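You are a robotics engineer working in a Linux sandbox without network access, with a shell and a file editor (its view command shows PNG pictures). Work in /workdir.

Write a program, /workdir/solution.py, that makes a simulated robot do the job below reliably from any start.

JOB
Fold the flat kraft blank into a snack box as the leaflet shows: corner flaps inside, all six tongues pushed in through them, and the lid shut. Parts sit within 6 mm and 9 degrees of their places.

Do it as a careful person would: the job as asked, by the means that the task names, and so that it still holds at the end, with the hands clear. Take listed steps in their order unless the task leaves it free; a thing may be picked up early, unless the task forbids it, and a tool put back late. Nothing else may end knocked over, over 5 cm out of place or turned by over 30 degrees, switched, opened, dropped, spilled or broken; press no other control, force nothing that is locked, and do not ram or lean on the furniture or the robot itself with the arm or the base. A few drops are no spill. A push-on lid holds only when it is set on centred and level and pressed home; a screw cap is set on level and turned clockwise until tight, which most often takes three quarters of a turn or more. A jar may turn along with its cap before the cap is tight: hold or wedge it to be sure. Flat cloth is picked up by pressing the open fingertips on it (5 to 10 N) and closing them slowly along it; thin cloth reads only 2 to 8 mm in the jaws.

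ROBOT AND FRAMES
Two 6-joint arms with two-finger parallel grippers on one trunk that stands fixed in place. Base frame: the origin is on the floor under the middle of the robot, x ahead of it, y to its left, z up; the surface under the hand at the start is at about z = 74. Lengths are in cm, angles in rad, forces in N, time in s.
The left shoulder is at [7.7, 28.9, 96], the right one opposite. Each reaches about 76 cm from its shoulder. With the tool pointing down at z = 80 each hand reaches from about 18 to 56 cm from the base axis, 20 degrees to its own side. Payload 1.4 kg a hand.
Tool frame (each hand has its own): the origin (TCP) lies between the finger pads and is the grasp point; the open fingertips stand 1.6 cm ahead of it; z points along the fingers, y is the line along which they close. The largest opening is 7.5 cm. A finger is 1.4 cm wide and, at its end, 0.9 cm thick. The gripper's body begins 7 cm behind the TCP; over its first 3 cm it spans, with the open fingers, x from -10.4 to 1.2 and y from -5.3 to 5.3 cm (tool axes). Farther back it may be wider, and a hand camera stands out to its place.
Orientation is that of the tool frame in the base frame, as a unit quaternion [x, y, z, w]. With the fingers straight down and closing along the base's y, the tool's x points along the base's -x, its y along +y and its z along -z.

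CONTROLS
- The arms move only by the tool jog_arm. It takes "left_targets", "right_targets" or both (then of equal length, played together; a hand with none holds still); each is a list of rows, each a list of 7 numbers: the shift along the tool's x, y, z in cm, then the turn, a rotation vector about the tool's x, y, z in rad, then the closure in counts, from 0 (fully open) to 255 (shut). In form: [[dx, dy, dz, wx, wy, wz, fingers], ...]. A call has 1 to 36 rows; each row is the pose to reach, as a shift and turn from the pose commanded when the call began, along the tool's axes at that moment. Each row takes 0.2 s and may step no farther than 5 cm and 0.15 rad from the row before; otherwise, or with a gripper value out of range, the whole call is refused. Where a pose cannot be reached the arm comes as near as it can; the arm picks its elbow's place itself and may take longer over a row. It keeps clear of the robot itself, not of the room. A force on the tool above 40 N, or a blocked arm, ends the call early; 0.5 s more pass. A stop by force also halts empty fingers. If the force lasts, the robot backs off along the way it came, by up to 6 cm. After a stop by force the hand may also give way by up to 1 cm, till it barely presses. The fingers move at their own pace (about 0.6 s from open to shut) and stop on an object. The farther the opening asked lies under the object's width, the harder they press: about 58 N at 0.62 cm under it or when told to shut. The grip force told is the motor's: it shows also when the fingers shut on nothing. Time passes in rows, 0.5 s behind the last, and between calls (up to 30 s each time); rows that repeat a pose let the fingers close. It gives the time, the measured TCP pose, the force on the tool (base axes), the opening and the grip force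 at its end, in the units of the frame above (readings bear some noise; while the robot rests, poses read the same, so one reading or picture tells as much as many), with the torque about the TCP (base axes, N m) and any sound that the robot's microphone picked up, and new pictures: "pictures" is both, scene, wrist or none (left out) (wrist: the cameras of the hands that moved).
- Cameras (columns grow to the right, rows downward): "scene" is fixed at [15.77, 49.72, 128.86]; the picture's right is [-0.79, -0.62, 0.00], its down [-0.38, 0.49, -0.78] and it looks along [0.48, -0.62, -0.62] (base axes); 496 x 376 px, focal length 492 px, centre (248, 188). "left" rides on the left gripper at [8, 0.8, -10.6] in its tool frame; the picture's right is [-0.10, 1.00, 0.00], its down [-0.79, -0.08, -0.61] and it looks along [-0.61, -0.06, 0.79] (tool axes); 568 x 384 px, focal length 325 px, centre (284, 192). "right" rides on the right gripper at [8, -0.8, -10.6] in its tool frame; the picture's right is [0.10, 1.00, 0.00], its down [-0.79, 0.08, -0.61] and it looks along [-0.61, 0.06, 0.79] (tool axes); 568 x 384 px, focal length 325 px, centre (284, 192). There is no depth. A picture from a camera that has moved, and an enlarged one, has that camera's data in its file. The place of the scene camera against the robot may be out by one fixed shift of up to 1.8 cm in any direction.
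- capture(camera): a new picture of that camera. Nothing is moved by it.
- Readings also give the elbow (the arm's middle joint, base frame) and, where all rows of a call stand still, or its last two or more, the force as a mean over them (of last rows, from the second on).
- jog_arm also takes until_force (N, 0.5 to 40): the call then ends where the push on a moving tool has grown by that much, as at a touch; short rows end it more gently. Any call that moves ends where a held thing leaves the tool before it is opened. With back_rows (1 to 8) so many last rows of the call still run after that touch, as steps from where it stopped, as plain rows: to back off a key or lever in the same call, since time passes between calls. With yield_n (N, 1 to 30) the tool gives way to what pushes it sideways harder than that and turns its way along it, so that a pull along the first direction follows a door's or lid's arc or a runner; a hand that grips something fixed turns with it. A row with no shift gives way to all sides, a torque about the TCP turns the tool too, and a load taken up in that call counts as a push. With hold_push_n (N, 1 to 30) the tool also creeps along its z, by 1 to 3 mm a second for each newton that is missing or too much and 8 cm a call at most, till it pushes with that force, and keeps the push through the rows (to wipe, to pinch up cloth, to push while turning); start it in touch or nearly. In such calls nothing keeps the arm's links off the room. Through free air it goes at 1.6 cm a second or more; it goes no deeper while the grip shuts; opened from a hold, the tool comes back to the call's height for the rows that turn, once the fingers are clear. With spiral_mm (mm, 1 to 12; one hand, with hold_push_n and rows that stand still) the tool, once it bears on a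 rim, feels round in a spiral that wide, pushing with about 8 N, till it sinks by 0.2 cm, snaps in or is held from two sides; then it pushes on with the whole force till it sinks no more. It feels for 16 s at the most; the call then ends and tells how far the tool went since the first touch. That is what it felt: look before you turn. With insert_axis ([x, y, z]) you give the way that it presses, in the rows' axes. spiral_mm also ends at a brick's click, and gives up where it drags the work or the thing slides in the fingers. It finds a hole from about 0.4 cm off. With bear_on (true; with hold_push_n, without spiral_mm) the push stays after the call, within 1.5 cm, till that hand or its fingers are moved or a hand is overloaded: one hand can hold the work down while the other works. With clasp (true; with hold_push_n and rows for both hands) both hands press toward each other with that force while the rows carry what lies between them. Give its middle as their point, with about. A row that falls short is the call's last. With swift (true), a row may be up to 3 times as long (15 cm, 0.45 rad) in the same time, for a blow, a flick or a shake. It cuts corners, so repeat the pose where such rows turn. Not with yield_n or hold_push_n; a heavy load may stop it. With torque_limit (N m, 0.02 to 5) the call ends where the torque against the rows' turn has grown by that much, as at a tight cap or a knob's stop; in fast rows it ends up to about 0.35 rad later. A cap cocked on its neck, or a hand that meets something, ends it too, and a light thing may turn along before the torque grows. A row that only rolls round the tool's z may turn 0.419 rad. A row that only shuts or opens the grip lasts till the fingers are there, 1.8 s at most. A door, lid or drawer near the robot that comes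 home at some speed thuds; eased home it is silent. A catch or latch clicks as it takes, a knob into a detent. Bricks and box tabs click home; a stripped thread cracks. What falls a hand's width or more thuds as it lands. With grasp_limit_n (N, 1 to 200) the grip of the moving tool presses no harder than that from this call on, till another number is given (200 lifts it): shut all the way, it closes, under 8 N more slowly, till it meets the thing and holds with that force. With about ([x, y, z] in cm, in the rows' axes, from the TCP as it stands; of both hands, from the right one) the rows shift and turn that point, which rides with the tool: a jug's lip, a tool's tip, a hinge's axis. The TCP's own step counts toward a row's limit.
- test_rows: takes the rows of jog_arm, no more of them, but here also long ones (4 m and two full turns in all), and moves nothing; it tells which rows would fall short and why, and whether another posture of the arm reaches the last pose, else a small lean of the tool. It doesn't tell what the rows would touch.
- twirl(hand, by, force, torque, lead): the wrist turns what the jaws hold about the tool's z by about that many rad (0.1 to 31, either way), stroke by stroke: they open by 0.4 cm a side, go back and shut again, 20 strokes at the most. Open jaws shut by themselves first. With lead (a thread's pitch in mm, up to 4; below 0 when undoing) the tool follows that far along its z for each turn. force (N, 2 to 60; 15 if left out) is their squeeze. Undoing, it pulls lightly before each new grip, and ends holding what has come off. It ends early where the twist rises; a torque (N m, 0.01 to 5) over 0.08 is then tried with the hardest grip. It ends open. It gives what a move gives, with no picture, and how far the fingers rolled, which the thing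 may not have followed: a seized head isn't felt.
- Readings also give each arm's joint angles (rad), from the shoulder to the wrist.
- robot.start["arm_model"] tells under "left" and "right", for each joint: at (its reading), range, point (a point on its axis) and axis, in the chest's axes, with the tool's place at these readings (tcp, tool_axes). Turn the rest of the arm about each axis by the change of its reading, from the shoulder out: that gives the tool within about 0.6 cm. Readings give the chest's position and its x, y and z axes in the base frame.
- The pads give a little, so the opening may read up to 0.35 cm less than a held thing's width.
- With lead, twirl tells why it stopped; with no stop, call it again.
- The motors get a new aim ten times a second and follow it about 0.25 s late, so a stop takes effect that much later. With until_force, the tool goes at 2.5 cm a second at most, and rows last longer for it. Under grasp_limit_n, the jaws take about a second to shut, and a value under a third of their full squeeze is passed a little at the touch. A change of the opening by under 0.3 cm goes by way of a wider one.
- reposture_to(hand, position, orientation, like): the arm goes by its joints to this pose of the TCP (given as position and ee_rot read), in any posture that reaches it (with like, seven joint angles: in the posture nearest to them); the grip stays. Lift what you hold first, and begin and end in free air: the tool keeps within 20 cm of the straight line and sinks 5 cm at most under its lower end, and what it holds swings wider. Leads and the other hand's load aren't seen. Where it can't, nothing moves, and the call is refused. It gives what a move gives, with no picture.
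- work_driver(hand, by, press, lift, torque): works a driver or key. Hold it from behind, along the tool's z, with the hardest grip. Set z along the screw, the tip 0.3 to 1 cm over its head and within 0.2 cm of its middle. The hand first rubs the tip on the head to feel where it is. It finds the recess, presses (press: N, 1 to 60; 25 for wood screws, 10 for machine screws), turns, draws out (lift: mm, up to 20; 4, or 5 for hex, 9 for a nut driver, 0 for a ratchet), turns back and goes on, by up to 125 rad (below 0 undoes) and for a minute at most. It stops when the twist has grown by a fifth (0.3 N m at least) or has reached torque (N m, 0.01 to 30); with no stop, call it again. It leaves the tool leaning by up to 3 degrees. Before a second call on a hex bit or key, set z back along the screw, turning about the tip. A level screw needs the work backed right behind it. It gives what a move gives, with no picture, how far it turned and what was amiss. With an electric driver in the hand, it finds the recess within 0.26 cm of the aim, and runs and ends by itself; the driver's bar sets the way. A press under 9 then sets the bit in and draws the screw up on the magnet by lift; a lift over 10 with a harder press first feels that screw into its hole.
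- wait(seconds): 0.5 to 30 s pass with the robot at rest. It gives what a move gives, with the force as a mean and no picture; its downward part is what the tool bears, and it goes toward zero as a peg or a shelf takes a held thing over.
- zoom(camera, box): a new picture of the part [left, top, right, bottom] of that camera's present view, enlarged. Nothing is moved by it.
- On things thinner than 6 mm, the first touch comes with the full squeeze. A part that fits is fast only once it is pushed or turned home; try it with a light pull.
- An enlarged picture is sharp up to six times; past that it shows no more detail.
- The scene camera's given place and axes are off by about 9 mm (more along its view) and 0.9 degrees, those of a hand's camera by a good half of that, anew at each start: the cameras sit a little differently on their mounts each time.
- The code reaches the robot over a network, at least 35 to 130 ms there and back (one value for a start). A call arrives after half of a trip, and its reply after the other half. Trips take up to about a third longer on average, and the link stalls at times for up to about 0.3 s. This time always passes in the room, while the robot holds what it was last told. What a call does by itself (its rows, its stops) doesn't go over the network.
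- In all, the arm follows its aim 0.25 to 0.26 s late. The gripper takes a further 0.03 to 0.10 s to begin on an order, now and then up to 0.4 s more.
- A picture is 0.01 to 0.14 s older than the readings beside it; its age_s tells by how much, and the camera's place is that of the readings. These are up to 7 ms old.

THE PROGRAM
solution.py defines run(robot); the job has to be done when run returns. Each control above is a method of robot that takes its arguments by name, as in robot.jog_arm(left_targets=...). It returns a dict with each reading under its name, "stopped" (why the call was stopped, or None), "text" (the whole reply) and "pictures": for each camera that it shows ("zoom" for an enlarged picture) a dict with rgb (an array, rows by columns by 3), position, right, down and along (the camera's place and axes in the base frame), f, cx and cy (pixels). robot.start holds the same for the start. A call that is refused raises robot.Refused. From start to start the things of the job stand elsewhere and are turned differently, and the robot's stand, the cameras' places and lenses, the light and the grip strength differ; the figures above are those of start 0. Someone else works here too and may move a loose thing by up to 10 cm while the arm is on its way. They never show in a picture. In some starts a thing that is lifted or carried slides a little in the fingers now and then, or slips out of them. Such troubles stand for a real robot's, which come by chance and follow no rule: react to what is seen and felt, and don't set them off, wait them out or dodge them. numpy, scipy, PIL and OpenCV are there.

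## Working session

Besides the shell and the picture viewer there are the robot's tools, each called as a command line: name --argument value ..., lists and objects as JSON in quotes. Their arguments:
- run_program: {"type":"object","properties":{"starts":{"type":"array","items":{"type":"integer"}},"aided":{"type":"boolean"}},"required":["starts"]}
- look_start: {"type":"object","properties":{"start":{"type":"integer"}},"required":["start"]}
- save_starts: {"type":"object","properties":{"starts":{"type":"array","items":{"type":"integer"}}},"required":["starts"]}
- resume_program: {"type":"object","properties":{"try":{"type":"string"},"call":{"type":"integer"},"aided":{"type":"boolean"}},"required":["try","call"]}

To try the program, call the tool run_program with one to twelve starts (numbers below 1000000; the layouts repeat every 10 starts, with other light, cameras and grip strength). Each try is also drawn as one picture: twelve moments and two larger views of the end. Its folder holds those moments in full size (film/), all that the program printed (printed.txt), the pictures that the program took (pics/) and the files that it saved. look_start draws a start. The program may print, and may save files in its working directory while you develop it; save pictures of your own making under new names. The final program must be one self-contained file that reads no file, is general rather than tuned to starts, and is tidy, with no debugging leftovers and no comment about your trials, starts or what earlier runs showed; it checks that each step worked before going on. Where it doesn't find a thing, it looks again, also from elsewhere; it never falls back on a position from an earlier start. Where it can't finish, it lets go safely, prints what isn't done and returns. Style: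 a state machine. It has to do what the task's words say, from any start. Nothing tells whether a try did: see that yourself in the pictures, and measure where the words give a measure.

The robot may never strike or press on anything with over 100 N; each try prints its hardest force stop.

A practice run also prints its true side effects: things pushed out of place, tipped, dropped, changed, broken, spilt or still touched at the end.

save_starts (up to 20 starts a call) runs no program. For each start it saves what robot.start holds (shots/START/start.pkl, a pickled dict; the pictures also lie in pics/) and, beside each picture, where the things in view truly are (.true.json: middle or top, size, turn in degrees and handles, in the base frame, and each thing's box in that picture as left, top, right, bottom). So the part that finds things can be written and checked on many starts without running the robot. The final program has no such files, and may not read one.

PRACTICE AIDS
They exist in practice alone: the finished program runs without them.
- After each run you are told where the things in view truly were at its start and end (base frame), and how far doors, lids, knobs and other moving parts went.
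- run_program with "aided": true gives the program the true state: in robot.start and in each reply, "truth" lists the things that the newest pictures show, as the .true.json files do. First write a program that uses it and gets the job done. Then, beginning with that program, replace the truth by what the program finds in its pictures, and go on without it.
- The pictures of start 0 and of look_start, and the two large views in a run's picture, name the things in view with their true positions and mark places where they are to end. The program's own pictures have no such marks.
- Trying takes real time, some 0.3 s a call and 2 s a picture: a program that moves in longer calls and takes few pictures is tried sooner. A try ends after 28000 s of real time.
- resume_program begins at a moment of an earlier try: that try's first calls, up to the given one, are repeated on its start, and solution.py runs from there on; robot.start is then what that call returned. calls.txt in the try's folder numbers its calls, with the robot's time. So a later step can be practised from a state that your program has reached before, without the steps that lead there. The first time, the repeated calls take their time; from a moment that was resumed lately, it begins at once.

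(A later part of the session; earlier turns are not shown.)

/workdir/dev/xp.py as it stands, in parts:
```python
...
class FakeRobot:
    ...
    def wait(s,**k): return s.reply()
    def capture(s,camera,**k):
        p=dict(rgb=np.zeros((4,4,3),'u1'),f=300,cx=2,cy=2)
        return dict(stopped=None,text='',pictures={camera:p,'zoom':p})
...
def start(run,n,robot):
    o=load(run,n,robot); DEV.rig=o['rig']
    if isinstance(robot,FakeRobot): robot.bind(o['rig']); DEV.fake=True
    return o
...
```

```bash
cd /workdir; cat src/devhook.py; cat dev/re_state.py; grep -v "NOTE [0-9]* None" runs/079_start63/log.txt | grep "NOTE" | cut -c1-1500
```

```text
"""Development-only printing and checking against the truth."""
import numpy as np, time, pickle
class D:
    aided=True; fake=False; rig=None; shots=[]; verbose=True; looks=True; off=None; t0=time.time()
    def say(s,tag,hand,R,cost,worst):
        if s.verbose or worst>0.3:
            import xp; print(f'   {tag} {hand.name[0].upper()} {xp.aer(hand.model.side,R)} {cost:.1f}/{worst:.1f}')
    def note(s,tag,*v): print('  ',tag,*[np.round(x,2) if not isinstance(x,str) else x for x in v])
    def true(s,n=None):
        r=s.rig.robot; t=r.fresh(r.n if n is None else n)
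        if 'back' in t: t['floor']=t.pop('back')
        return t
    def truth(s,tag,*names,hand=None):
        if not s.looks or s.fake or not s.aided or (s.looks is not True and tag not in s.looks): return
        r=s.rig.robot; n=r.n+1; b=r.box
        for cam in ([hand.name,s.rig.other(hand).name,'scene'] if hand else ['scene','left','right']):
            s.rig.picture(cam); t=s.true(n); b=r.box
            if all(k in t for k in names): break
        print('  ',tag,*[f'{k}={t.get(k,"?")}' for k in names],f"box={b[0]['centre'][:2]} {b[0]['yaw']:.0f} t{b[0]['tilt']}" if b and b[1]>=n and not hand else '',f'gap={hand.opening} off={np.round(hand.pose.p-hand.target.p,2)}' if hand else '')
    def shot(s,w,eye=(-45,-10,30)):
        if s.fake:
            import viz; s.shots.append(viz.render(w.card,[(h.pose,h.gap) for h in w.rig.hands],eye,at=w.card.corners('back').mean(0)+[3,0,5]))
    def fitted(s,w,fit):
        import devkit; from a_geom import rotvec
        r=w.rig.robot; t=s.true(r.n-4); c=fit.card; F=c.frames['floor']
        show=[f"{n}={a:.0f}"+(f"({t[n]:.0f})" if n in t and abs(t[n]-a)>1.5 else '' if n in t else '?') for n,a in c.angles.items() if abs(a-w.card.angles[n])>2 or abs(t.get(n,a)-a)>2.5]
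        print(f'  SEEN {r.n} t={time.time()-s.t0:.0f}',fit.support(),np.round(c.pose.p[:2],1),'%.1f'%np.degrees(np.arctan2(F.R[1,0],F.R[0,0])),*show)
        devkit.save(f'seen_{r.n}.png',np.hstack([devkit.draw(v,c,1.2) for v in fit.views]))
        for v in fit.views: v.fields={}
        pickle.dump((w.card,[(v.rgb,v.f,v.centre,v.prior) for v in fit.views],t),open(f'seen_{r.n}.pkl','wb'))
    def sighted(s,w,hand,fit,error,free):
        import devkit
        print('   sight',fit.support(),np.round(error@hand.pose.p-hand.pose.p,2),*[round(fit.card.angles[n],1) for n in free])
        devkit.save(f'sight_{w.rig.robot.n}.png',devkit.draw(fit.views[0],fit.card,1.5))
    def table(s,t,wood,deep,pale,slope):
        import cv2
        im=np.zeros(wood.shape+(3,),'u1'); im[wood]=(150,110,60); im[deep]=(255,220,0); im[pale]=(200,200,255)
        im=cv2.resize(im[::-1,::-1],None,fx=2.4,fy=2.4,interpolation=0); uv=lambda x,y:(int((43.75-y)*4.8),int((81.75-x)*4.8))
        cv2.line(im,uv(t.edge,44),uv(t.edge,-44),(255,0,0)); cv2.line(im,uv(20,t.end),uv(90,t.end),(255,0,0)); cv2.line(im,uv(t.foot+44*slope,44),uv(t.foot-44*slope,-44),(255,0,0))
        for p in t.low: cv2.circle(im,uv(*p[:2]),1,(0,120,0),-1)
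        s.map=im; cv2.imwrite('map.png',im[...,::-1])
        print(f'  TABLE edge {t.edge} end {t.end} foot {t.foot:.1f} slope {slope:.2f} low {len(t.low)} ymax {t.low[:,1].max(initial=-99)}')
    resume=None; stop=None; patch=None; cpu0=0
    def begin(s,robot,job=None):
        import devkit,sys,os
        sys.stdout=open('log.txt','w',buffering=1); s.t0=time.time()
        if s.resume:
            job=pickle.load(open('/workdir/runs/%s/snap_%d.pkl'%s.resume,'rb')); job.__dict__.setdefault('worked',set()); job.__dict__.setdefault('waver',0); job.rig.robot=devkit.Proxy(robot,s.resume[1])
            if s.patch: s.patch(job)
        else: job.rig.robot=devkit.Proxy(robot)
        s.rig=job.rig; s.aided='truth' in robot.start
        return job
    def state(s,w,state,part):
        n=getattr(w.rig.robot,'n',0)
        if not s.fake: pickle.dump(w,open(f'snap_{n}.pkl','wb'))
        print(f'STATE {n} {state.__name__} {part or ""} t={time.time()-s.t0:.0f} cpu={time.process_time():.0f}')
        if s.stop and s.stop(w,state.__name__,part): raise StopIteration
    def trouble(s,w,e):
        import traceback
        print('TROUBLE',getattr(w.rig.robot,'n',0),str(e)[:200].replace('\n',' '),'<',' '.join(f.name for f in traceback.extract_tb(e.__traceback__)[1:]))
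        if s.fake: raise StopIteration
    holds=None
    def hold(s,tongue,hold,k):
        if s.holds and k==0: hold=s.holds[np.random.default_rng().integers(len(s.holds))]
        print('   HOLD',tongue,hold,k); return hold
    def pretend(s,w):
        a=w.card.angles
        w.card=w.card.folded(**{k:v for k,v in dict(skirtL=87,skirtR=87,lidflapL=94,lidflapR=94,frontflapL=86,frontflapR=86,backflapL=86,backflapR=86).items() if a[k]>60})
        w.seen=w.card
    def gauged(s,w,tongue):
        print('   GAUGE',tongue,w.card.angles[tongue],s.true(w.rig.robot.n-12).get(tongue,'?'))
    def end(s,w):
        if s.fake: return
        r=w.rig.robot; pickle.dump(w,open(f'snap_{r.n}.pkl','wb')); n=r.n
        print(f'END {n} t={time.time()-s.t0:.0f} cpu={time.process_time():.0f}')
        if not s.aided: return
        import i_job as J
        w.rig.picture('scene')
        if w.card.upright():
            for h in w.rig.hands:
                for hd,dip,roll in ((-90,55,0),(-20,55,0),(-60,78,0)):
                    if all(k in s.true(n) for k in J.NAMES[1:]): break
                    try:
                        w.go(h,J.Touch(w.card,w.card.corners('lid').mean(0)-3*J.Z,lead=h.model.camera_in_hand()@(0,-6,28)).pose(J.held(h,hd,dip,roll))); w.rig.picture(h.name)
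                    except J.Trouble: pass
                w.park(h)
        t=s.true(n); old=s.true(0); want=lambda k:36 if 'lidtongue' in k else 65 if 'tongue' in k else 90
        bad=[k for k in J.NAMES[1:] if abs(old.get(k,0)-want(k))>9]
        print('FINAL','OK' if not bad else 'BAD '+','.join(bad),*[f"{k}={old.get(k,0):.0f}{'' if k in t else '?'}" for k in J.NAMES[1:]],r.box and (r.box[0]['centre'],r.box[0]['yaw'],r.box[0]['tilt']))
    def store(s,w,view,tag):
        if s.fake: return
        r=w.rig.robot
        pickle.dump((w.card,[(view.rgb,view.f,view.centre,view.prior)],s.true(r.n-8)),open(f'{tag}_{r.n}.pkl','wb'))
DEV=D()
"""Dry-run one state from a snapshot.  usage: re_state.py RUN N [statements]"""
import sys,os; sys.path.insert(0,'/workdir/dev'); os.makedirs('/tmp/dry',exist_ok=True); os.chdir('/tmp/dry')
from xp import *
w=pickle.load(open('/workdir/runs/%s/snap_%s.pkl'%tuple(sys.argv[1:3]),'rb')); robot=FakeRobot(); robot.bind(w.rig); w.rig.robot=robot; DEV.rig=w.rig; DEV.fake=True; DEV.shot=lambda *a:None
w.__dict__.setdefault("worked",set()); w.__dict__.setdefault("waver",0)
rig=w.rig; play=rig.play; plays=[]
def logged(tracks,*a,**k):
    plays.append({h.name:(h.goal,[q for q,_ in t]) for h,t in tracks.items()}); return play(tracks,*a,**k)
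rig.play=logged
state,part=w.next_state()
exec('\n'.join(sys.argv[3:]) or 'state(part)')
if DEV.shots: sheet(DEV.shots,3)
  NOTE 591 stopped in row 3 (left hand): the force on the tool passed its limit at 40 N (the readings are from after the stop); the commanded pose is now the measured one ['stops so far: 1, the hardest at 40 N', 'stopped in row 3 (left hand): the force on the tool passed its limit at 40 N (the readings are from after the stop); the commanded pose is now the measured one']
  NOTE 754 stopped in row 1 (left hand): the force on the tool passed its limit at 40 N (the readings are from after the stop); the commanded pose is now the measured one ['stops so far: 2, the hardest at 40 N', 'stopped in row 1 (left hand): the force on the tool passed its limit at 40 N (the readings are from after the stop); the commanded pose is now the measured one']
```

```bash
cd /workdir; cat src/g_plan.py; cat src/b_arm.py
```

```text
from f_calib import *  # DEV

# ---------------------------------------------------------------- keeping clear

TIP_HALF, TIP_THICK, TIP_LENGTH = 0.7, 0.9, 1.3
# The steps of a finger behind its tip: least x, most x, thickness, and from where to where along z.
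FINGER_STEPS = ((-3.3, 0.7, 1.05, -3.0, -TIP_LENGTH), (-4.8, 0.7, 1.7, -4.7, -3.0),
                (-7.8, 0.8, 2.4, -6.4, -4.7), (-10.4, 1.0, 2.8, -8.1, -6.4))
# The body, the motor, the camera's bar and the camera: least x, most x, half width, and from where to where along z.
BODY_BLOCKS = ((-10.4, 1.2, 5.3, -11.6, -8.1), (-7.5, -1.3, 3.1, -18.0, -11.6),
               (-1.3, 7.0, 1.5, -14.5, -11.5), (6.2, 10.8, 2.9, -15.8, -11.4))
GRID_LOW, GRID_STEP, GRID_SIZE = vec(-15, 0, -22), 0.2, (150, 55, 130)
ARM_RADII = vec(3.4, 4, 4, 4.6, 4.3, 4.3, 4.3, 7, 4.5, 4.5, 4.5)
BENCH = vec(14.2, 90.5)  # The front and the top of what the arms stand on.


def wanted_room(z):
    """The clearance that a part of the hand should have, by its place along the fingers."""
    return 0.3 + 0.09 * np.abs(z)


class HandShape:
    """The hand at one opening, but for its fingertips: a table of distances, and points on its surface."""

    known = {}

    @classmethod
    def of(cls, gap):
        gap = round(2 * gap) / 2
        if gap not in cls.known:
            cls.known[gap] = cls(gap)
        return cls.known[gap]

    def __init__(self, gap):
        boxes = [((x0, gap / 2, z0), (x1, gap / 2 + t, z1)) for x0, x1, t, z0, z1 in FINGER_STEPS]
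        boxes += [((x0, -half, z0), (x1, half, z1)) for x0, x1, half, z0, z1 in BODY_BLOCKS]
        axes = np.ix_(*(GRID_LOW[k] + GRID_STEP * (np.arange(GRID_SIZE[k], dtype="f4") + 0.5) for k in range(3)))
        distance, skin, corners = np.inf, [], []
        for low, high in boxes:
            x, y, z = (np.maximum(low[k] - axes[k], axes[k] - high[k]) for k in range(3))
            outside = np.sqrt(np.maximum(x, 0) ** 2 + np.maximum(y, 0) ** 2 + np.maximum(z, 0) ** 2)
            distance = np.minimum(distance, outside + np.minimum(np.maximum(np.maximum(x, y), z), 0))
            grid = np.stack(np.meshgrid(*(np.linspace(a, b, int((b - a) / 1.6) + 2) for a, b in zip(low, high))), -1)
            ends = ((grid == low) | (grid == high)).sum(-1)
            skin.append(grid[ends > 0])
            corners.append(grid[ends == 3])
        self.lack = (wanted_room(axes[2]) - distance).astype("f4").ravel()
        skin.append([(0, gap / 2 + 0.3, 0)])
        self.skin, self.corners = (np.unique(np.vstack([np.vstack(v), np.vstack(v) * (1, -1, 1)]), axis=0)
                                   for v in (skin, corners))

    def shortfall(self, p, R, points):
        """For each hand pose, by how much the nearest of the points is too near."""
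        local = (points[None] - p[:, None]).astype("f4") @ R.astype("f4")
        local[..., 1] = np.abs(local[..., 1])
        cells = np.clip((local - GRID_LOW.astype("f4")) / GRID_STEP, 0, np.array(GRID_SIZE, "f4") - 1).astype("i4")
        return self.lack[(cells[..., 0] * GRID_SIZE[1] + cells[..., 1]) * GRID_SIZE[2] + cells[..., 2]].max(1, initial=-9)


def arm_spheres(model, q, p, R):
    """The middles of spheres that cover the arm from its wrist to its shoulder."""
    angles = q - JOINT_SQUARE
    swing, pitches = -model.side * angles[:, :1], np.cumsum(angles[:, 1:4], 1).T[..., None]
    out = np.cos(swing) * X + np.sin(swing) * Y
    ahead, up = np.cos(pitches) * out - np.sin(pitches) * Z, np.sin(pitches) * out + np.cos(pitches) * Z
    wrist, shoulder = p + R @ WRIST_IN_HAND, vec(6, 30 * model.side, 96) + 2 * out
    return np.stack([wrist, wrist + 8 * ahead[2] - 0.5 * up[2], wrist + 5 * ahead[2] + 4 * up[2]]
                    + [wrist + WRIST_DROP * up[2] - 6 * k * ahead[1] for k in range(4)]
                    + [shoulder + UPPER_ARM * k / 4 * up[0] for k in (4, 3, 2, 1)], 1)


def spread_card():
    """Points over all panels, each with the distance from the fingertips within which it counts."""
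    rows = []
    for name in PANELS:
        x0, x1, y0, y1 = PARTS[name][3]
        nx, ny = 4 * int((x1 - x0) / 1.4 + 1), 4 * int((y1 - y0) / 1.4 + 1)
        for i in range(nx + 1):
            for j in range(ny + 1):
                level = (i % 2 + j % 2 == 0) + (i % 4 + j % 4 == 0) + (i in (0, nx) or j in (0, ny))
                rows.append((NAMES.index(name), x0 + (x1 - x0) * i / nx, y0 + (y1 - y0) * j / ny, 0,
                             (4.5, 9, 99, 99)[level]))
    rows = np.array(rows)
    return rows[:, 0].astype(int), rows[:, 1:4], rows[:, 4]


SKIN_PART, SKIN_POINT, SKIN_RANGE = spread_card()


def card_skin(card, near, without=()):
    R = np.array([card.frames[name].R for name in NAMES])[SKIN_PART]
    points = np.einsum("nij,nj->ni", R, SKIN_POINT) + np.array([card.frames[name].p for name in NAMES])[SKIN_PART]
    wanted = ~np.isin(SKIN_PART, [NAMES.index(name) for name in without])
    return points[wanted & (np.linalg.norm(points - near, axis=1) < SKIN_RANGE)]


class Room:
    """What one hand has to keep clear of, besides the card: the table, standing things and the other arm."""

    def __init__(self, hand, things, other=None, places=()):
        """The other arm is taken to be at all of its places, each given by joint angles and opening."""
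        self.model, self.things, self.spheres = hand.model, things, np.full((len(ARM_RADII), 3), 999.0)
        for q, gap in places:
            pose = other.model.true_pose(q)
            self.things = np.vstack([self.things, pose @ HandShape.of(gap).skin])
            self.spheres = np.vstack([self.spheres, arm_spheres(other.model, q[None], pose.p[None], pose.R[None])[0]])

    def joints(self, p, R):
        back = self.model.foot().inv()
        return self.model.inverse(back @ p, back.R @ R) - self.model.cal[ZEROS]

    def shortfall(self, q, p, R, gap, points):
        """For each pose, by how much the hand or arm comes too near to anything, in cm."""
        shape, middle = HandShape.of(gap), p.mean(0)
        points = np.vstack([points, self.things])
        points = points[np.linalg.norm(points - middle, axis=1) < 32 + np.ptp(p, axis=0).max()]
        heights = p[:, 2:] + R[:, 2] @ shape.corners.T - TABLE
        arm = arm_spheres(self.model, q, p, R)
        body = np.concatenate([arm, (p[:, None] + (R @ [(-4.4, -7.5, -1.5, 8.5), (0,) * 4,
                                                        (-14, -9, -9, -13.5)]).transpose(0, 2, 1))], 1)
        radii = np.r_[ARM_RADII, 3.5, 5.5, 5.5, 3]
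        between = np.linalg.norm(body[:, :, None] - self.spheres, axis=3) - radii[:, None]
        between -= np.resize(ARM_RADII, len(self.spheres))
        near = np.linalg.norm(arm[:, :5, None] - points[::5], axis=3).min(2, initial=99) - ARM_RADII[:5]
        bench = np.linalg.norm(np.maximum(body[..., ::2] - BENCH, 0), axis=2) - radii - 3 * (np.arange(len(radii)) == 0)
        return np.max([shape.shortfall(p, R, points), (wanted_room(shape.corners[:, 2]) - heights).max(1),
                       3 * (2 - bench.min(1)), 10 * (-1.2 - q[:, 3]),
                       2.2 - between.min((1, 2)), 1.2 - near.min(1), (2 + TABLE + ARM_RADII - arm[..., 2]).max(1)], 0)


class Touch:
    """A station of a stroke: the card as it then is, and where the hand is to be.

    The hand's point `lead` lies at the point. With a normal, the fingertips stand on the plane through the point.
    `finger` picks one finger of an open hand. The tool's axes are those of the stroke, turned by `ride`.
    The parts in `without` are meant to be touched."""

    def __init__(self, card, point, normal=None, gap=SHUT, finger=0, lead=(0, 0, 0), ride=np.eye(3), without=()):
        self.card, self.point, self.normal, self.ride = card, point, normal, ride
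        self.gap, self.finger, self.without = gap, finger, without
        self.lead = vec(*lead) + finger * (gap + TIP_THICK) / 2 * Y

    def place(self, axes):
        R = self.ride @ axes
        p = self.point - R @ self.lead
        if self.normal is not None:
            half = vec(TIP_HALF, TIP_THICK / 2 if self.finger else TIP_THICK + self.gap / 2, 0)
            p = p + (np.abs(self.normal @ R) @ half)[..., None] * self.normal
        return p, R

    def pose(self, axes=np.eye(3)):
        return Pose(*self.place(axes))


def stroke_cost(room, touches, R=np.eye(3)[None], liking=lambda R: 0):
    """The cost of a stroke with each of the tool axes R, and its worst shortfall of clearance."""
    cost, worst = np.zeros(len(R)) + liking(R), np.full(len(R), -np.inf)
    places = [touch.place(R) for touch in touches]
    joints = [room.joints(*place) for place in places]
    spare = np.min([np.minimum(q - JOINT_LOW, JOINT_HIGH - q).min(1) for q in joints], 0)
    stretch = np.min([q[:, 2] for q in joints], 0)
    straight = np.maximum(0.7 - stretch, 0) + 7 * np.maximum(0.6 - stretch, 0)  # A nearly straight arm sways.
    cost += np.where(spare > 0.07, 3 * np.maximum(0.25 - spare, 0) + straight, np.inf)
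    for k in np.argsort([min(k % 3, 1) for k in range(len(touches))], kind="stable"):
        live = np.flatnonzero(cost + 3 * np.maximum(worst, 0) < np.min(cost) + 8)
        worst[np.setdiff1d(np.arange(len(R)), live)] = np.inf
        if len(live):
            touch = touches[k]
            lack = room.shortfall(joints[k][live], places[k][0][live], places[k][1][live], touch.gap,
                                  card_skin(touch.card, places[k][0][live].mean(0), touch.without))
            worst[live] = np.maximum(worst[live], lack)
    return cost + 3 * np.maximum(worst, 0) + 0.3 * np.maximum(worst, -1), worst


def find_way(room, start, end, gap, card):
    """Joint angles from which to which the arm swings to get from start to end without touching anything."""
    model = room.model

    def lack(joints):
        poses = [model.true_pose(q) for q in joints]
        p, R = np.array([pose.p for pose in poses]), np.array([pose.R for pose in poses])
        points = card_skin(card, p[p[:, 2].argmin()])
        tips = p[:, None] + R[:, None, :, 1] * vec(-0.5, 0.5)[:, None] * gap
        near = np.linalg.norm(tips[:, :, None] - points, axis=3).min((1, 2))
        return np.max([room.shortfall(np.array(joints), p, R, gap, points), 1.8 - near, TABLE + 1.5 - p[:, 2]], 0)

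    def free(a, b):
        count = int(np.abs(nodes[a] - nodes[b]) @ LEVERS / 1.5) + 2
        joints = nodes[a] + np.linspace(0, 1, count)[:, None] * (nodes[b] - nodes[a])
        allowed = np.max([ends[k] - np.abs(joints - nodes[k]) @ LEVERS / 12 for k in (0, 1)], 0)
        return np.all(lack(joints) < np.maximum(allowed, 0) + 0.15)

    def offer(q):
        if q is not None and lack([q])[0] < np.maximum(ends - np.abs(q - nodes[:2]) @ LEVERS / 12, 0).max():
            nodes.append(q)

    nodes, ends, verdicts = [start, end], lack([start, end]) + 0.2, {}
    for attempt in range(7):
        for _ in range(30):
            share = RANDOM.choice([0, 1, RANDOM.uniform()], p=(0.35, 0.35, 0.3))
            near = model.true_pose(start + share * (end - start))
            reach = RANDOM.uniform(2, 9 + 4 * attempt)
            pose = near.backed(reach * RANDOM.uniform()).shifted(reach * (RANDOM.uniform() * Z + RANDOM.normal(0, 0.2, 3)))
            q = model.joints_for(Pose(pose.p, rot(RANDOM.normal(0, 0.02 * reach, 3)) @ pose.R), 0.08)
            offer(q)
            if q is not None and attempt > 1:
                offer(q - np.eye(6)[0] * RANDOM.uniform(0.1, 0.6))
        lengths = np.abs(np.array(nodes)[:, None] - nodes) @ LEVERS + 3
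        for pair, verdict in verdicts.items():
            lengths[pair] *= verdict
        for _ in range(150):
            before = dijkstra(lengths, indices=0, return_predecessors=True)[1]
            if before[1] < 0:
                break
            way = [1]
            while way[0]:
                way.insert(0, before[way[0]])
            for a, b in zip(way, way[1:]):
                if (a, b) not in verdicts:
                    verdicts[a, b] = verdicts[b, a] = free(a, b)
                if not verdicts[a, b]:
                    lengths[a, b] = lengths[b, a] = 0
                    break
            else:
                return [nodes[k] for k in way[1:]]
    return None
from a_geom import *  # DEV

# ---------------------------------------------------------------- arm model

TIP = 1.6  # Hand poses in this program are those of the fingertips, this far ahead of the TCP.
JOINT_LOW = vec(-2.583, -1.536, 0.035, -1.536, 0.035, -2.059)
JOINT_HIGH = vec(3.019, 2.059, 3.054, 1.536, 3.107, 2.059)
JOINT_SQUARE = vec(0, 0, np.pi / 2, np.pi / 2, np.pi / 2, 0)
UPPER_ARM, FOREARM, FOREARM_RISE, WRIST_DROP = 26.4, 24.5, 6.0, 7.4
WRIST_IN_HAND = vec(-4.4, 0, -16.625 - TIP)
LINK_MASS = vec(0, 1.47, 0.98, 0.47, 0.4, 0.6)
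DOWN = np.diag([-1.0, 1, -1])

# What is calibrated: joint zeros, shift and turn of the arm's foot, sag per N m, shift and turn of the camera.
ZEROS, FOOT, SAG, MOUNT = slice(0, 6), slice(6, 12), slice(12, 16), slice(16, 22)
CAL_MEAN = np.r_[np.zeros(12), np.radians([0.05, 0.05, 0.5, 0.3]), np.zeros(6)]
CAL_SPREAD = np.r_[np.radians([1.5, 1.5, 1.5, 3, 3, 3]), 1, 1, 0.7, np.radians([0.6, 0.8, 0.5]),
                   np.radians([0.1, 0.15, 0.3, 0.3]), 0.4, 0.4, 0.7, np.radians([0.7, 0.7, 0.7])]


class ArmModel:
    """Kinematics of one arm, both as its motors read and, after calibration, as it truly is."""

    def __init__(self, side):
        self.side = side
        y = 30.0 * side
        self.points = np.array([[6, y, 91.9], [8, y, 96], [8, y, 122.4],
                                [32.5, y, 128.4], [36.45, y, 121], [32.5, y, 117.5]])
        self.axes = np.array([-side * Z, Y, Y, Y, side * X, side * Z])
        self.square = Pose((28.1, y, 104.375 - TIP), DOWN)
        self.cal = CAL_MEAN.copy()
        self.mount = Pose()

    def forward(self, q):
        """The hand's pose, and each joint's point and axis."""
        R, t, points, axes = np.eye(3), np.zeros(3), [], []
        for point, axis, angle in zip(self.points, self.axes, q - JOINT_SQUARE):
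            points.append(R @ point + t)
            axes.append(R @ axis)
            step = rot(axis * angle)
            R, t = R @ step, t + R @ (point - step @ point)
        return Pose(t, R) @ self.square, np.array(points), np.array(axes)

    def inverse(self, p, R):
        """Joint angles for hand places p and axes R, one or many. They are NaN beyond the arm's length."""
        wrist = p + R @ WRIST_IN_HAND - vec(6, 30 * self.side, 96)
        swing = np.arctan2(wrist[..., 1], wrist[..., 0])
        c, s = np.cos(swing)[..., None], np.sin(swing)[..., None]
        ahead, aside, above = c * R[..., 0, :] + s * R[..., 1, :], c * R[..., 1, :] - s * R[..., 0, :], R[..., 2, :]
        pitch, yaw = np.arctan2(-ahead[..., 2], -above[..., 2]), np.arcsin(np.clip(aside[..., 2], -1, 1))
        lead = np.cos(pitch)[..., None] * ahead - np.sin(pitch)[..., None] * above
        out = np.hypot(wrist[..., 0], wrist[..., 1]) - 2 + WRIST_DROP * np.sin(pitch)
        up = wrist[..., 2] + WRIST_DROP * np.cos(pitch)
        fore, span = np.hypot(FOREARM, FOREARM_RISE), np.hypot(out, up)
        with np.errstate(invalid="ignore"):
            elbow = np.arccos((UPPER_ARM ** 2 + fore ** 2 - span ** 2) / (2 * UPPER_ARM * fore))
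            shoulder = np.arctan2(out, up) - np.arcsin(fore * np.sin(elbow) / span)
        bend = np.pi / 2 - elbow + np.arctan2(FOREARM_RISE, FOREARM)
        roll = np.arctan2(-lead[..., 1], -lead[..., 0])
        return JOINT_SQUARE + np.stack([-self.side * swing, shoulder, bend, pitch - shoulder - bend,
                                        self.side * yaw, self.side * roll], -1)

    def load(self, q):
        """Gravity's torque on joints 2 to 5."""
        pose, points, axes = self.forward(q)
        centres = np.array([points[0], (points[1] + points[2]) / 2, (points[2] + points[3]) / 2,
                            points[4], points[5], pose @ (-4, 0, -10.6)])
        return np.array([-0.0981 * np.cross(LINK_MASS[j:] @ (centres[j:] - points[j]), Z) @ axes[j]
                         for j in range(1, 5)])

    def slack(self, q):
        return self.cal[ZEROS] + np.r_[0, self.cal[SAG] * (self.load(q) - vec(10.5, 4.8, 0, 0)), 0]

    def foot(self):
        R = rot(self.cal[FOOT][3:])
        return Pose(self.points[0] - R @ self.points[0] + self.cal[FOOT][:3], R)

    def true_pose(self, q):
        return self.foot() @ self.forward(q + self.slack(q))[0]

    def joints_for(self, pose, margin=0.03):
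        """The motor angles that truly bring the hand to a pose, or None."""
        pose = self.foot().inv() @ pose
        q = self.inverse(pose.p, pose.R)
        if np.isnan(q).any():
            return None
        q = q - self.slack(q - self.cal[ZEROS])
        return q if np.all(q > JOINT_LOW + margin) and np.all(q < JOINT_HIGH - margin) else None

    def camera_in_hand(self):
        return Pose(self.mount.p + self.cal[MOUNT][:3], rot(self.cal[MOUNT][3:]) @ self.mount.R)

    def camera(self, q):
        return self.true_pose(q) @ self.camera_in_hand()

    def camera_slopes(self, q):
        """How the camera shifts and turns, in base axes, with each calibrated number."""
        hand, points, axes = self.forward(q + self.slack(q))
        eye = hand @ self.camera_in_hand().p
        joints = np.r_[np.cross(axes, eye - points).T, axes.T]
        none = np.zeros((3, 3))
        foot = np.block([[np.eye(3), -skew(eye - self.points[0])], [none, np.eye(3)]])
        sag = joints[:, 1:5] * (self.load(q) - vec(10.5, 4.8, 0, 0))
        return np.c_[joints, foot, sag, np.block([[hand.R, none], [none, hand.R]])]
```

```bash
cd /workdir; cat dev/devkit.py | sed -n 1,80p; python3 dev/re_state.py 079_start63 582 '
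state(part)
for k,p in enumerate(plays[:12]):
    for n,(g,t) in p.items():
        h=getattr(rig,n); P=h.model.true_pose(t[-1]); print(583+k,n,len(t),np.round(t[-1],2),np.round(P.p,1))
' 2>&1 | tail -30
```

```text
"""Development helpers: logging proxy, snapshots for resume_program, overlays."""
import sys,os,pickle,glob,time
sys.path.insert(0,'/workdir/src')
import numpy as np, cv2
np.set_printoptions(precision=2,suppress=True,linewidth=220)
TN={'kraft snack box front wall':'front','kraft snack box back wall':'back','kraft snack box lid':'lid','kraft snack box lid lip':'lip'}
for s,n in (('left','L'),('right','R')):
    for a,b in (('wall','wall'),('front corner flap','frontflap'),('back corner flap','backflap'),('lid skirt','skirt'),('lid corner flap','lidflap'),('front tongue','fronttongue'),('back tongue','backtongue'),('lid tongue','lidtongue')):
        TN[f'kraft snack box {s} {a}']=b+n
class Proxy:
    def __init__(s,robot,n=0):
        s.r=robot; s.start=robot.start; s.Refused=robot.Refused; s.n=n; s.truth={}; s.box=None; s.note(robot.start)
    def note(s,r):
        for t in r.get('truth',[]) or []:
            if t['name'] in TN: s.truth[TN[t['name']]]=(t['now'],s.n)
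            elif t['name']=='kraft snack box': s.box=(t,s.n)
    def __getattr__(s,k):
        def f(**kw):
            r=getattr(s.r,k)(**kw); s.n+=1; s.note(r)
            if k not in('capture','zoom','test_rows'):
                ex=[l for l in r['text'].split('\n') if l and not l.startswith(('left_','right_','time_s','chest','left joints','right joints'))]
                if r['stopped'] or ex: print('  NOTE',s.n,r['stopped'],ex)
            return r
        return f
    def __getstate__(s): return {'n':s.n}
    def __setstate__(s,d): s.__dict__.update(d)
    def fresh(s,since):
        return {k:v for k,(v,n) in s.truth.items() if n>=since}
def snap(obj,rig,name=''):
    pickle.dump(obj,open(f'snap_{rig.robot.n}.pkl','wb')); print(f'SNAP {os.path.basename(os.getcwd())} call {rig.robot.n} {name}')
def load(run,n,robot):
    obj=pickle.load(open(f'/workdir/runs/{run}/snap_{n}.pkl','rb'))
    rig=obj['rig'] if isinstance(obj,dict) else obj.rig
    for h in rig.hands:
        if not hasattr(h,'lens'):
            p=pickle.load(open(f"/workdir/shots/{run.split('start')[1]}/start.pkl",'rb'))['pictures'][h.name]; h.lens=np.array([p['f'],p['cx'],p['cy']],float)
        if not hasattr(h,'push'): h.push=h.pushing=np.zeros(3)
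    rig.robot=Proxy(robot,n); return obj
def draw(view,card,scale=1.0):
    from c_card import EDGE_KIND
    im=cv2.resize(view.rgb,None,fx=scale,fy=scale,interpolation=cv2.INTER_CUBIC)
    idx,_,px,_,seen=view.lines(card)
    for i,u,ok in zip(idx,px,view.inside(px,seen,0)):
        u=(u+.5)*scale-.5
        if ok: cv2.circle(im,(int(u[0]*16),int(u[1]*16)),12,[(255,0,0),(0,0,255),(0,160,0)][EDGE_KIND[i]],-1,cv2.LINE_AA,4)
    return im
def save(name,im): cv2.imwrite(name,im[...,::-1])
def tr(rig,*names,cams=('scene',)):
    n=rig.robot.n+1
    for c in cams: rig.picture(c)
    t=rig.robot.fresh(n)
    b=rig.robot.box
    return ' '.join(f'{k}={t.get(k,"?")}' for k in names)+(f" box={b[0]['centre']} {b[0]['yaw']} t{b[0]['tilt']}" if b and b[1]>=n else '')
numpy/_core/fromnumeric.py:3860: RuntimeWarning: Mean of empty slice.
  return _methods._mean(a, axis=axis, dtype=dtype,
numpy/_core/_methods.py:144: RuntimeWarning: invalid value encountered in divide
  ret = ret.dtype.type(ret / rcount)
   pick L (7, 55, 9) -0.8/-0.4
   choose R (-90, 75, -90) 0.0/-0.8
   edge 3 0.0 0.0
   begun 0.0 0.0
   risen 0.0 0.0
   choose L (-65, 78, 0) -0.3/-4.2
   choose R (-80, 70, -15) -0.3/-1.5
583 left 8 [ 0.24 -0.04  2.11  0.81  1.54 -0.15] [33. 24. 90.]
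584 right 11 [0.72 0.99 1.16 0.86 1.37 0.71] [37.9  7.2 77.2]
585 right 5 [0.72 1.05 1.18 0.78 1.37 0.71] [37.9  7.2 74.2]
586 right 1 [0.72 1.05 1.18 0.78 1.37 0.71] [37.9  7.2 74.2]
587 left 7 [ 0.4   0.27  2.52 -0.2   1.85  0.25] [38.1 21.6 76.9]
588 left 5 [ 0.4   0.37  2.54 -0.33  1.85  0.25] [38.1 21.6 74.4]
589 left 1 [ 0.4   0.37  2.54 -0.33  1.85  0.25] [38.1 21.6 74.4]
590 left 3 [ 0.43  0.38  2.52 -0.31  1.87  0.28] [38.1 20.6 74.4]
591 left 1 [ 0.43  0.38  2.52 -0.31  1.87  0.28] [38.1 20.6 74.4]
592 left 3 [ 0.43  0.35  2.51 -0.28  1.87  0.28] [38.1 20.6 75.1]
593 left 11 [ 0.28  0.32  2.63 -0.46  1.51  0.33] [37.5 19.1 75.5]
594 left 18 [ 0.33  0.41  2.64 -0.66  1.38  0.52] [37.5 14.1 75.4]
```

```bash
cd /workdir; sed -n 275,326p src/h_work.py; cat src/d_vision.py
```

```text
            pose = Pose(middle + random.uniform(-4, 4, 3) * (1, 1, 0) - R @ lead, R)
            q = model.joints_for(pose, 0.2) if (R @ eye.R)[2, 2] < -0.5 and pose.p[2] > TABLE + 6 else None
            if q is not None and q[2] > 0.6 and room.shortfall(q[None], pose.p[None], R[None], SHUT, np.zeros((0, 3)))[0] < -3.5:
                found.append((pose, q, model.camera_slopes(q) * CAL_SPREAD * np.repeat((10, 300), 3)[:, None]))
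        known, chosen = np.eye(len(CAL_MEAN)), []
        while found and len(chosen) < count:
            gains = [np.linalg.slogdet(known + slopes.T @ slopes)[1] for _, _, slopes in found]
            chosen.append(found.pop(np.argmax(gains)))
            known += chosen[-1][2].T @ chosen[-1][2]
        poses, q = [self.overlook(hand)], hand.goal
        while chosen:
            pose, q, _ = chosen.pop(np.argmin([np.abs(item[1] - q) @ LEVERS for item in chosen]))
            poses.append(pose)
        return poses

    def survey(self, focus, doubtful=()):
        """Look at the card with both hands, about a panel's middle, and fit its state."""
        views = []
        for hand in self.rig.hands:
            self.park(hand)
        for hand in self.rig.hands:
            self.look_at(hand, self.card.corners(focus).mean(0) + 2 * hand.model.side * Y)
            views.append(self.rig.view(hand))
        if DEV.fake: return DEV.pretend(self)  # DEV
        self.worked.update(doubtful)
        fit = recognise(self.card, views, doubtful, self.worked)
        if fit.share() < 0.85:
            fit = max(fit, recognise(self.seen, views, doubtful, self.worked), key=Fit.merit)
        DEV.fitted(self, fit)  # DEV
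        if fit.share() < (0.68 if fit.card.upright() else 0.75):  # The edges inside a standing box are dim.
            raise Trouble("the card is not to be seen")
        self.card = self.seen = fit.card

    def sight(self, hand, free=()):
        """The card as this hand sees it from where it is, which takes out what its arm's model misses there."""
        view = self.rig.view(hand)
        if DEV.fake: return self.card  # DEV
        believed = view.pose
        view.align(self.card, 40)

        def refine(guess):
            return Fit(guess, [view], STILL, dict.fromkeys(free, 4), (0.5, 0.5, 0.5, 2, 2, 2))

        fit = mend(refine(self.card), refine, free)
        error = fit.views[0].pose @ believed.inv()
        DEV.sighted(self, hand, fit, error, free)  # DEV
        if min(fit.share(), fit.share(free or NAMES)) < 0.7 or np.linalg.norm(error @ hand.pose.p - hand.pose.p) > 1.2:
            raise Trouble("the card is not where it was")
        return fit.card.moved(error.inv() @ fit.card.pose)

    def plan_lift(self, hand, cards, name, along):
        lifts = [(Lift(hand, cards, name, along, dip, (-5, lean, lean, 0)), -0.01 * lean - 0.005 * dip)
from c_card import *  # DEV

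# ---------------------------------------------------------------- seeing

STILL = (0, 0, 0, 0, 0, 0)
DARK = 80  # The robot is darker than this, and greyer than shaded card.


def stated_pose(picture):
    u, _, v = np.linalg.svd(np.c_[picture["right"], picture["down"], picture["along"]])
    return Pose(picture["position"], u @ v)


class View:
    """A picture and the pose of its camera."""

    def __init__(self, picture, pose, grey=None):
        """`grey` is the robot's ratio of red to blue. A hand's camera reads it off its own gripper."""
        self.rgb, self.pose, self.prior = picture["rgb"], pose, pose
        self.f, self.centre = picture["f"], vec(picture["cx"], picture["cy"]) - 0.5
        self.size = vec(*self.rgb.shape[1::-1])
        self.tone = np.log(self.rgb.astype("f4") + 12)
        smooth = cv2.blur(self.rgb, (3, 3)).astype("f4")
        warmth = (smooth[..., 0] + 6) / (smooth[..., 2] + 6)
        robot = (smooth.max(2) < DARK) & (warmth < 1.2 * (np.median(warmth[-60:-10, 240:330]) if grey is None else grey))
        self.dark = cv2.dilate(cv2.erode(robot.astype("u1"), np.ones((3, 3))), np.ones((9, 9))) > 0
        self.fields = {}

    def project(self, points):
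        """Pixels, and the points in the camera's axes."""
        seen = (points - self.pose.p) @ self.pose.R
        return self.centre + self.f * seen[..., :2] / np.maximum(seen[..., 2:], 1), seen

    def inside(self, pixels, seen, border=3):
        return np.all((pixels > border) & (pixels < self.size - 1 - border), -1) & (seen[..., 2] > 2)

    def lines(self, card):
        """Of the card's edge points that face this camera: number, place, pixel, direction, place in the camera."""
        points, ways = card.edge_points()
        index = np.flatnonzero(~card.hides(self.pose.p, points))
        pixels, seen = self.project(points[index])
        along = self.project(points[index] + 0.05 * ways[index])[0] - pixels
        return index, points[index], pixels, along / (np.linalg.norm(along, axis=1)[:, None] + 1e-9), seen

    def read(self, image, pixels):
        return cv2.remap(image, pixels[..., 0].astype("f4"), pixels[..., 1].astype("f4"),
                         cv2.INTER_LINEAR, borderMode=cv2.BORDER_REPLICATE)

    def edge_field(self, blur):
        """The direction of the edges at each pixel, as the cosine and sine of twice its angle."""
        if blur not in self.fields:
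            smooth = cv2.GaussianBlur(self.tone, (0, 0), 1.2)
            gx, gy = cv2.Sobel(smooth, cv2.CV_32F, 1, 0) / 8, cv2.Sobel(smooth, cv2.CV_32F, 0, 1) / 8
            xx, yy, xy = (gx * gx).sum(2), (gy * gy).sum(2), (gx * gy).sum(2)
            field = np.stack([yy - xx, -2 * xy], -1) / (xx + yy + 2e-4)[..., None]
            field[self.dark] = 0
            self.fields[blur] = cv2.GaussianBlur(field, (0, 0), blur) - cv2.GaussianBlur(field, (0, 0), 5 * blur)
        return self.fields[blur]

    def agreement(self, points, ways, blur, toll):
        """How well lines through the points lie on edges of the picture. Each point in open view costs a toll."""
        pixels, seen = self.project(points)
        du, dv = np.moveaxis(self.project(points + 0.05 * ways)[0] - pixels, -1, 0)
        u, v = np.moveaxis(np.clip(pixels + 0.5, 0, self.size - 1).astype(int), -1, 0)
        field = self.edge_field(blur)[v, u]
        value = (field[..., 0] * (du * du - dv * dv) + field[..., 1] * 2 * du * dv) / (du * du + dv * dv + 1e-9)
        return ((value - toll) * (self.inside(pixels, seen) & ~self.dark[v, u])).sum(-1)

    def align(self, card, reach=60):
        """Turn and shift the camera so that the card's lines lie roughly on those of the picture."""
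        half = reach // 2
        field = cv2.resize(self.edge_field(1.5), None, fx=0.5, fy=0.5, interpolation=cv2.INTER_AREA)
        shape, field = field.shape, np.pad(field, ((half, half), (half, half), (0, 0)))
        _, _, pixels, along, seen = self.lines(card)
        angle, best = np.arctan2(along[:, 1], along[:, 0]), (-np.inf,)
        for roll in np.radians(np.arange(-7.5, 7.6, 1.5)):
            for scale in (0.94, 0.97, 1, 1.03, 1.06):
                moved = (pixels - self.centre) @ rot(Z * roll)[:2, :2].T * scale + self.centre
                ok = self.inside(moved, seen)
                cells, twice = (moved[ok] / 2).astype(int), 2 * (angle[ok] + roll)
                stencil = np.zeros(shape, "f4")
                np.add.at(stencil, (cells[:, 1], cells[:, 0]), np.c_[np.cos(twice), np.sin(twice)])
                _, score, _, (u, v) = cv2.minMaxLoc(cv2.matchTemplate(field, stencil, cv2.TM_CCORR))
                best = max(best, (score, roll, scale, 2 * (u - half), 2 * (v - half)))
        _, roll, scale, du, dv = best
        self.pose = self.pose @ Pose(R=rot(vec(dv / self.f, -du / self.f, -roll)))
        self.pose = self.prior = self.pose.backed(np.median(seen[:, 2]) * (1 / scale - 1))

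    def match(self, card, reach):
        """Look across each line of the card for the picture's edge, within reach pixels."""
        lines = self.lines(card)
        index, points, pixels, along, seen = (item[self.inside(lines[2], lines[4])] for item in lines)
        if not len(index):
            return None
        across, steps = np.c_[-along[:, 1], along[:, 0]], np.arange(-reach - 4, reach + 4.01, 0.5)
        rays = pixels[:, None] + steps[:, None] * across[:, None]
        profile = sum(self.read(self.tone, rays + k * along[:, None]) for k in (-1.5, 0, 1.5)) / 3
        dark = self.read(self.dark.astype("f4"), rays) > 0.5
        step = 2 * np.linalg.norm(gaussian_filter1d(profile, 1.6, axis=1, order=1), axis=2)
        groove = 12 * gaussian_filter1d(profile.mean(2), 2.4, axis=1, order=2)
        strength = np.where(card.free_edges()[index, None], step, groove)
        before, at, after, steps = strength[:, :-2], strength[:, 1:-1], strength[:, 2:], steps[1:-1]
        peak = (at > before) & (at >= after) & (at > 0.008) & ~dark[:, 1:-1] & (np.abs(steps) <= reach)
        trust = np.where(peak, at / (np.abs(at) + 0.03), 0)
        pick = np.arange(len(index)), (trust * np.exp(-0.85 * (steps / reach) ** 2)).argmax(1)
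        bend = np.minimum(before[pick] - 2 * at[pick] + after[pick], -1e-9)
        offset = steps[pick[1]] + 0.5 * np.clip(0.5 * (before[pick] - after[pick]) / bend, -0.5, 0.5)
        slope = np.c_[across, -(across * seen[:, :2]).sum(1) / seen[:, 2]] * self.f / seen[:, 2:]
        return dict(index=index, points=points, slope=slope @ self.pose.R.T, offset=offset, trust=trust[pick],
                    open=~dark[:, dark.shape[1] // 2], scale=self.f / seen[:, 2])


class Fit:
    """Fits the card's pose and creases, and the cameras' poses, to the edges in some views.

    Each is held to its first value within a spread: cm and degrees for poses, degrees for creases."""

    def __init__(self, card, views, pose_spread, crease_spread, view_spread, reaches=(10, 7, 5, 3, 3, 2)):
        self.prior = self.card = card.nested()
        self.views = [copy(view) for view in views]
        in_radians = vec(1, 1, 1, *np.radians([1, 1, 1]))
        spread = np.r_[vec(*pose_spread) * in_radians, np.radians([crease_spread.get(n, 0) for n in NAMES]),
                       np.tile(vec(*view_spread) * in_radians, len(views))]
        self.weight = 1 / np.maximum(spread, 1e-5) ** 2
        for reach in reaches:
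            self.step(reach)
        self.matches = [view.match(self.card, 2) for view in self.views]

    def drift(self):
        def apart(now, then):
            return np.r_[now.p - then.p, rotvec(now.R @ then.R.T)]
        return np.concatenate([apart(self.card.pose, self.prior.pose),
                               np.radians([self.card.angles[n] - self.prior.angles[n] for n in NAMES])]
                              + [apart(view.pose, view.prior) for view in self.views])

    def step(self, reach):
        card, first = self.card, 6 + len(NAMES)
        pivots, axes = (np.array([card.creases[name][k] for name in NAMES]) for k in (0, 1))
        blocks = [np.zeros((0, len(self.weight) + 3))]
        for k, view in enumerate(self.views):
            found = view.match(card, reach)
            if found is None:
                continue
            slope, points = found["slope"], found["points"]
            rows = np.zeros((len(slope), len(self.weight)))
            rows[:, :6] = np.c_[slope, np.cross(points - card.pose.p, slope)]
            rows[:, 6:first] = ((np.cross(points, slope) @ axes.T - slope @ np.cross(axes, pivots).T)
                                * MOVED_BY[EDGE_PART[found["index"]]])
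            rows[:, first + 6 * k:first + 6 * k + 6] = -np.c_[slope, np.cross(points - view.pose.p, slope)]
            noise = np.hypot(max(0.35 * reach, 0.6), 0.025 * found["scale"])
            blocks.append(np.c_[rows, found["offset"], found["trust"], noise])
        table = np.vstack(blocks)
        rows, (offset, trust, noise) = table[:, :-3], table[:, -3:].T
        drift, change = self.drift(), np.zeros(len(self.weight))
        for _ in range(5):
            weight = 0.25 * trust / (noise ** 2 + 2 * (offset - rows @ change) ** 2)
            self.information = rows.T @ (rows * weight[:, None]) + np.diag(self.weight)
            change = np.linalg.solve(self.information, rows.T @ (weight * offset) - self.weight * drift)
        self.card = Card(Pose(card.pose.p + change[:3], rot(change[3:6]) @ card.pose.R),
                         {n: card.angles[n] + np.degrees(d) for n, d in zip(NAMES, change[6:first])}).nested()
        for view, d in zip(self.views, change[first:].reshape(-1, 6)):
            view.pose = Pose(view.pose.p + d[:3], rot(d[3:]) @ view.pose.R)

    def support(self, names=NAMES):
        """How many of the edge points of these parts lie on an edge, and how many are in open view."""
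        hits = shown = 0
        for found in filter(None, self.matches):
            mine = np.isin(EDGE_PART[found["index"]], [NAMES.index(name) for name in names]) & found["open"]
            hits += np.sum(mine & (found["trust"] > 0) & (np.abs(found["offset"]) < 0.8 + 0.03 * found["scale"]))
            shown += np.sum(mine)
        return int(hits), int(shown)

    def merit(self):
        hits, shown = self.support()
        return hits - 0.6 * shown

    def share(self, names=NAMES):
        hits, shown = self.support(names)
        return hits / shown if shown else 0.0


def scan_crease(card, name, views):
    """The card with one crease at the angle that the pictures bear out best. The lid may droop over the table's edge."""
    mine = MOVED_BY[EDGE_PART, NAMES.index(name)] > 0

    def score(folded):
        points, ways = (item[mine] for item in folded.edge_points())
        shown = [~folded.hides(view.pose.p, points) for view in views]
        return sum(view.agreement(points[k], ways[k], 1.5, 0.15) for view, k in zip(views, shown))

    return max((card.folded(**{name: angle}) for angle in range(-16 * (name == "lid"), 135, 2)), key=score)


def search_table(card, views, reach, swing, count=4):
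    """The likeliest places of the card within a reach in cm and a swing in degrees of where it was."""
    points, ways = card.edge_points()
    middle, steps = points.mean(0), np.arange(-reach, reach + 0.1, 0.7)
    shifts = np.stack(np.meshgrid(steps, steps, [0]), -1).reshape(-1, 3)
    shown = [np.flatnonzero(~card.hides(view.pose.p, points))[::4] for view in views]
    turns = [hinge(middle, Z, angle) for angle in np.arange(-swing, swing + 1, 3)]
    scores = np.array([sum(view.agreement(way @ points[k] + shifts[:, None], ways[k] @ way.R.T, 4, 0.03)
                           for view, k in zip(views, shown)) for way in turns])
    peaks = np.argwhere(scores == maximum_filter(scores.reshape(len(turns), len(steps), -1), 5).reshape(scores.shape))
    peaks = peaks[np.argsort(-scores[tuple(peaks.T)])[:count]]
    return [card.moved(turns[i].shifted(shifts[j]) @ card.pose) for i, j in peaks]


def find_card(card, view, swing):
    """The card, anywhere round where it is expected, in a view whose camera is only roughly known."""
    guesses = search_table(card, [view], 18, swing)
    return max((Fit(guess, [view], (2, 2, 0, 0, 0, 6), {}, (0.7, 0.7, 1, 1, 1, 1)) for guess in guesses), key=Fit.merit)


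def mend(fit, refine, doubtful, others=()):
    """Try other angles for the doubtful creases, and for those of the others that the pictures do not bear out."""
    for name in NAMES[1:]:
        hits, shown = fit.support([name])
        if name in doubtful or (name in others and shown >= 10 and hits < 0.8 * shown):
            other = scan_crease(fit.card, name, fit.views)
            if abs(other.angles[name] - fit.card.angles[name]) > 2:
                other = refine(other)
                fit = other if other.merit() > fit.merit() + 8 * (name not in doubtful) else fit
    return fit


def recognise(card, views, doubtful, others):
    """Fit the card to some views, starting from how it is expected to be."""
    spread = (0.5, 0.5, 0.1, 2, 2, 3) if card.upright() else (0.5, 0.5, 0.03, 0.3, 0.3, 3)

    def refine(guess):
        return Fit(guess, views, spread, dict.fromkeys(PANELS[1:], 4), np.repeat((0.03, 0.1), 3))

    best = refine(card)
    if best.share() > 0.6:
        best = mend(best, refine, doubtful, others)
    if best.share() < 0.85:
        guesses = [best] + [refine(guess) for guess in search_table(card, views, 12, 36)]
        best = mend(max(guesses, key=Fit.merit), refine, doubtful, others)
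    return best


def gauge_tongue(card, tongue, view, free, most):
    """A tongue's angle in an enlarged view of it, or 0 where nothing stands out of its opening."""
    view.align(card)
    fit = Fit(card, [view], STILL, dict.fromkeys(free, 3), (0.3, 0.3, 0.3, 1, 1, 1), (20, 14, 10, 7, 5))
    card, view = fit.card, fit.views[0]
    outline = np.pad(TONGUES[tongue], ((0, 0), (0, 1)))
    rim = view.project(card.frames[PARTS[tongue][0]] @ outline)[0]
    view.dark = view.dark | (cv2.polylines(np.zeros(view.dark.shape, "u1"), [rim.astype("i4")], True, 1, 16) > 0)
    view.fields = {}
    ways = np.repeat(np.diff(outline, axis=0), 5, 0)
    points = np.repeat(outline[:-1], 5, 0) + ways * np.resize(np.arange(0.1, 1, 0.2), len(ways))[:, None]
    angles, scores = np.arange(10, most), []
    for angle in angles:
        folded = card.folded(**{tongue: angle})
        frame = folded.frames[tongue]
        shown = ~folded.hides(view.pose.p, frame @ points, 0)
        scores.append(view.agreement((frame @ points)[shown], ways[shown] @ frame.R.T, 3, 0.05))
    DEV.note("gauge", tongue, angles[np.argmax(scores)], max(scores))  # DEV
    return angles[np.argmax(scores)] if max(scores) > 4 else 0
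```

View /workdir/runs/079_start63/seen_608.png

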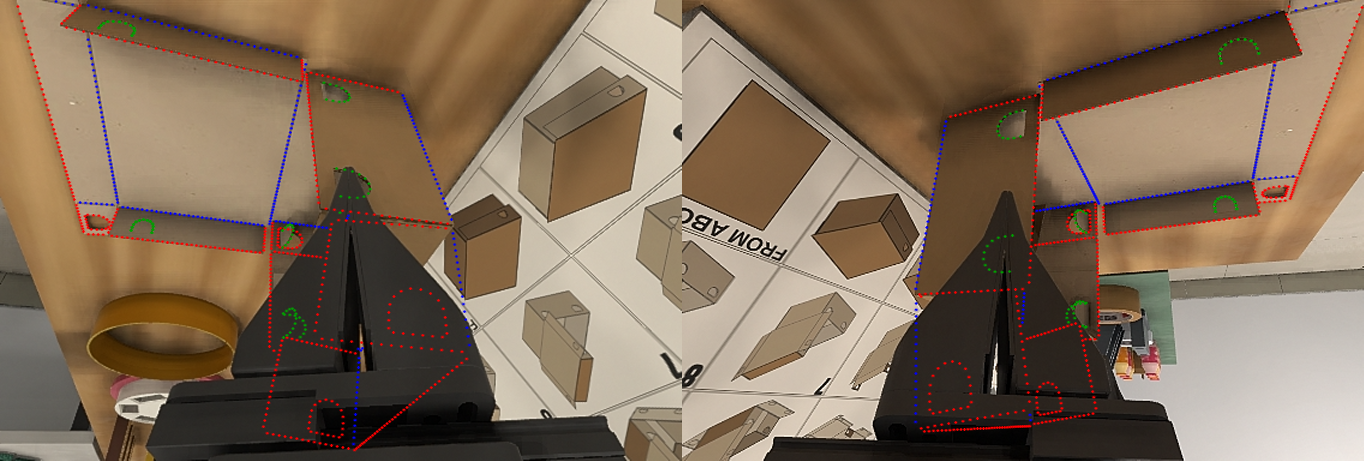

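```bash
cd /workdir; cat > solution.py <<'EOF'
import numpy as np, cv2
def run(robot):
    print(robot.start["text"])
    r=robot.wait(seconds=1); print(r["text"])
    for cam in ("scene","left","right"):
        p=robot.capture(camera=cam)["pictures"][cam]
        cv2.imwrite(f"look_{cam}.png",p["rgb"][...,::-1])
EOF
```

```text
(no output)
```

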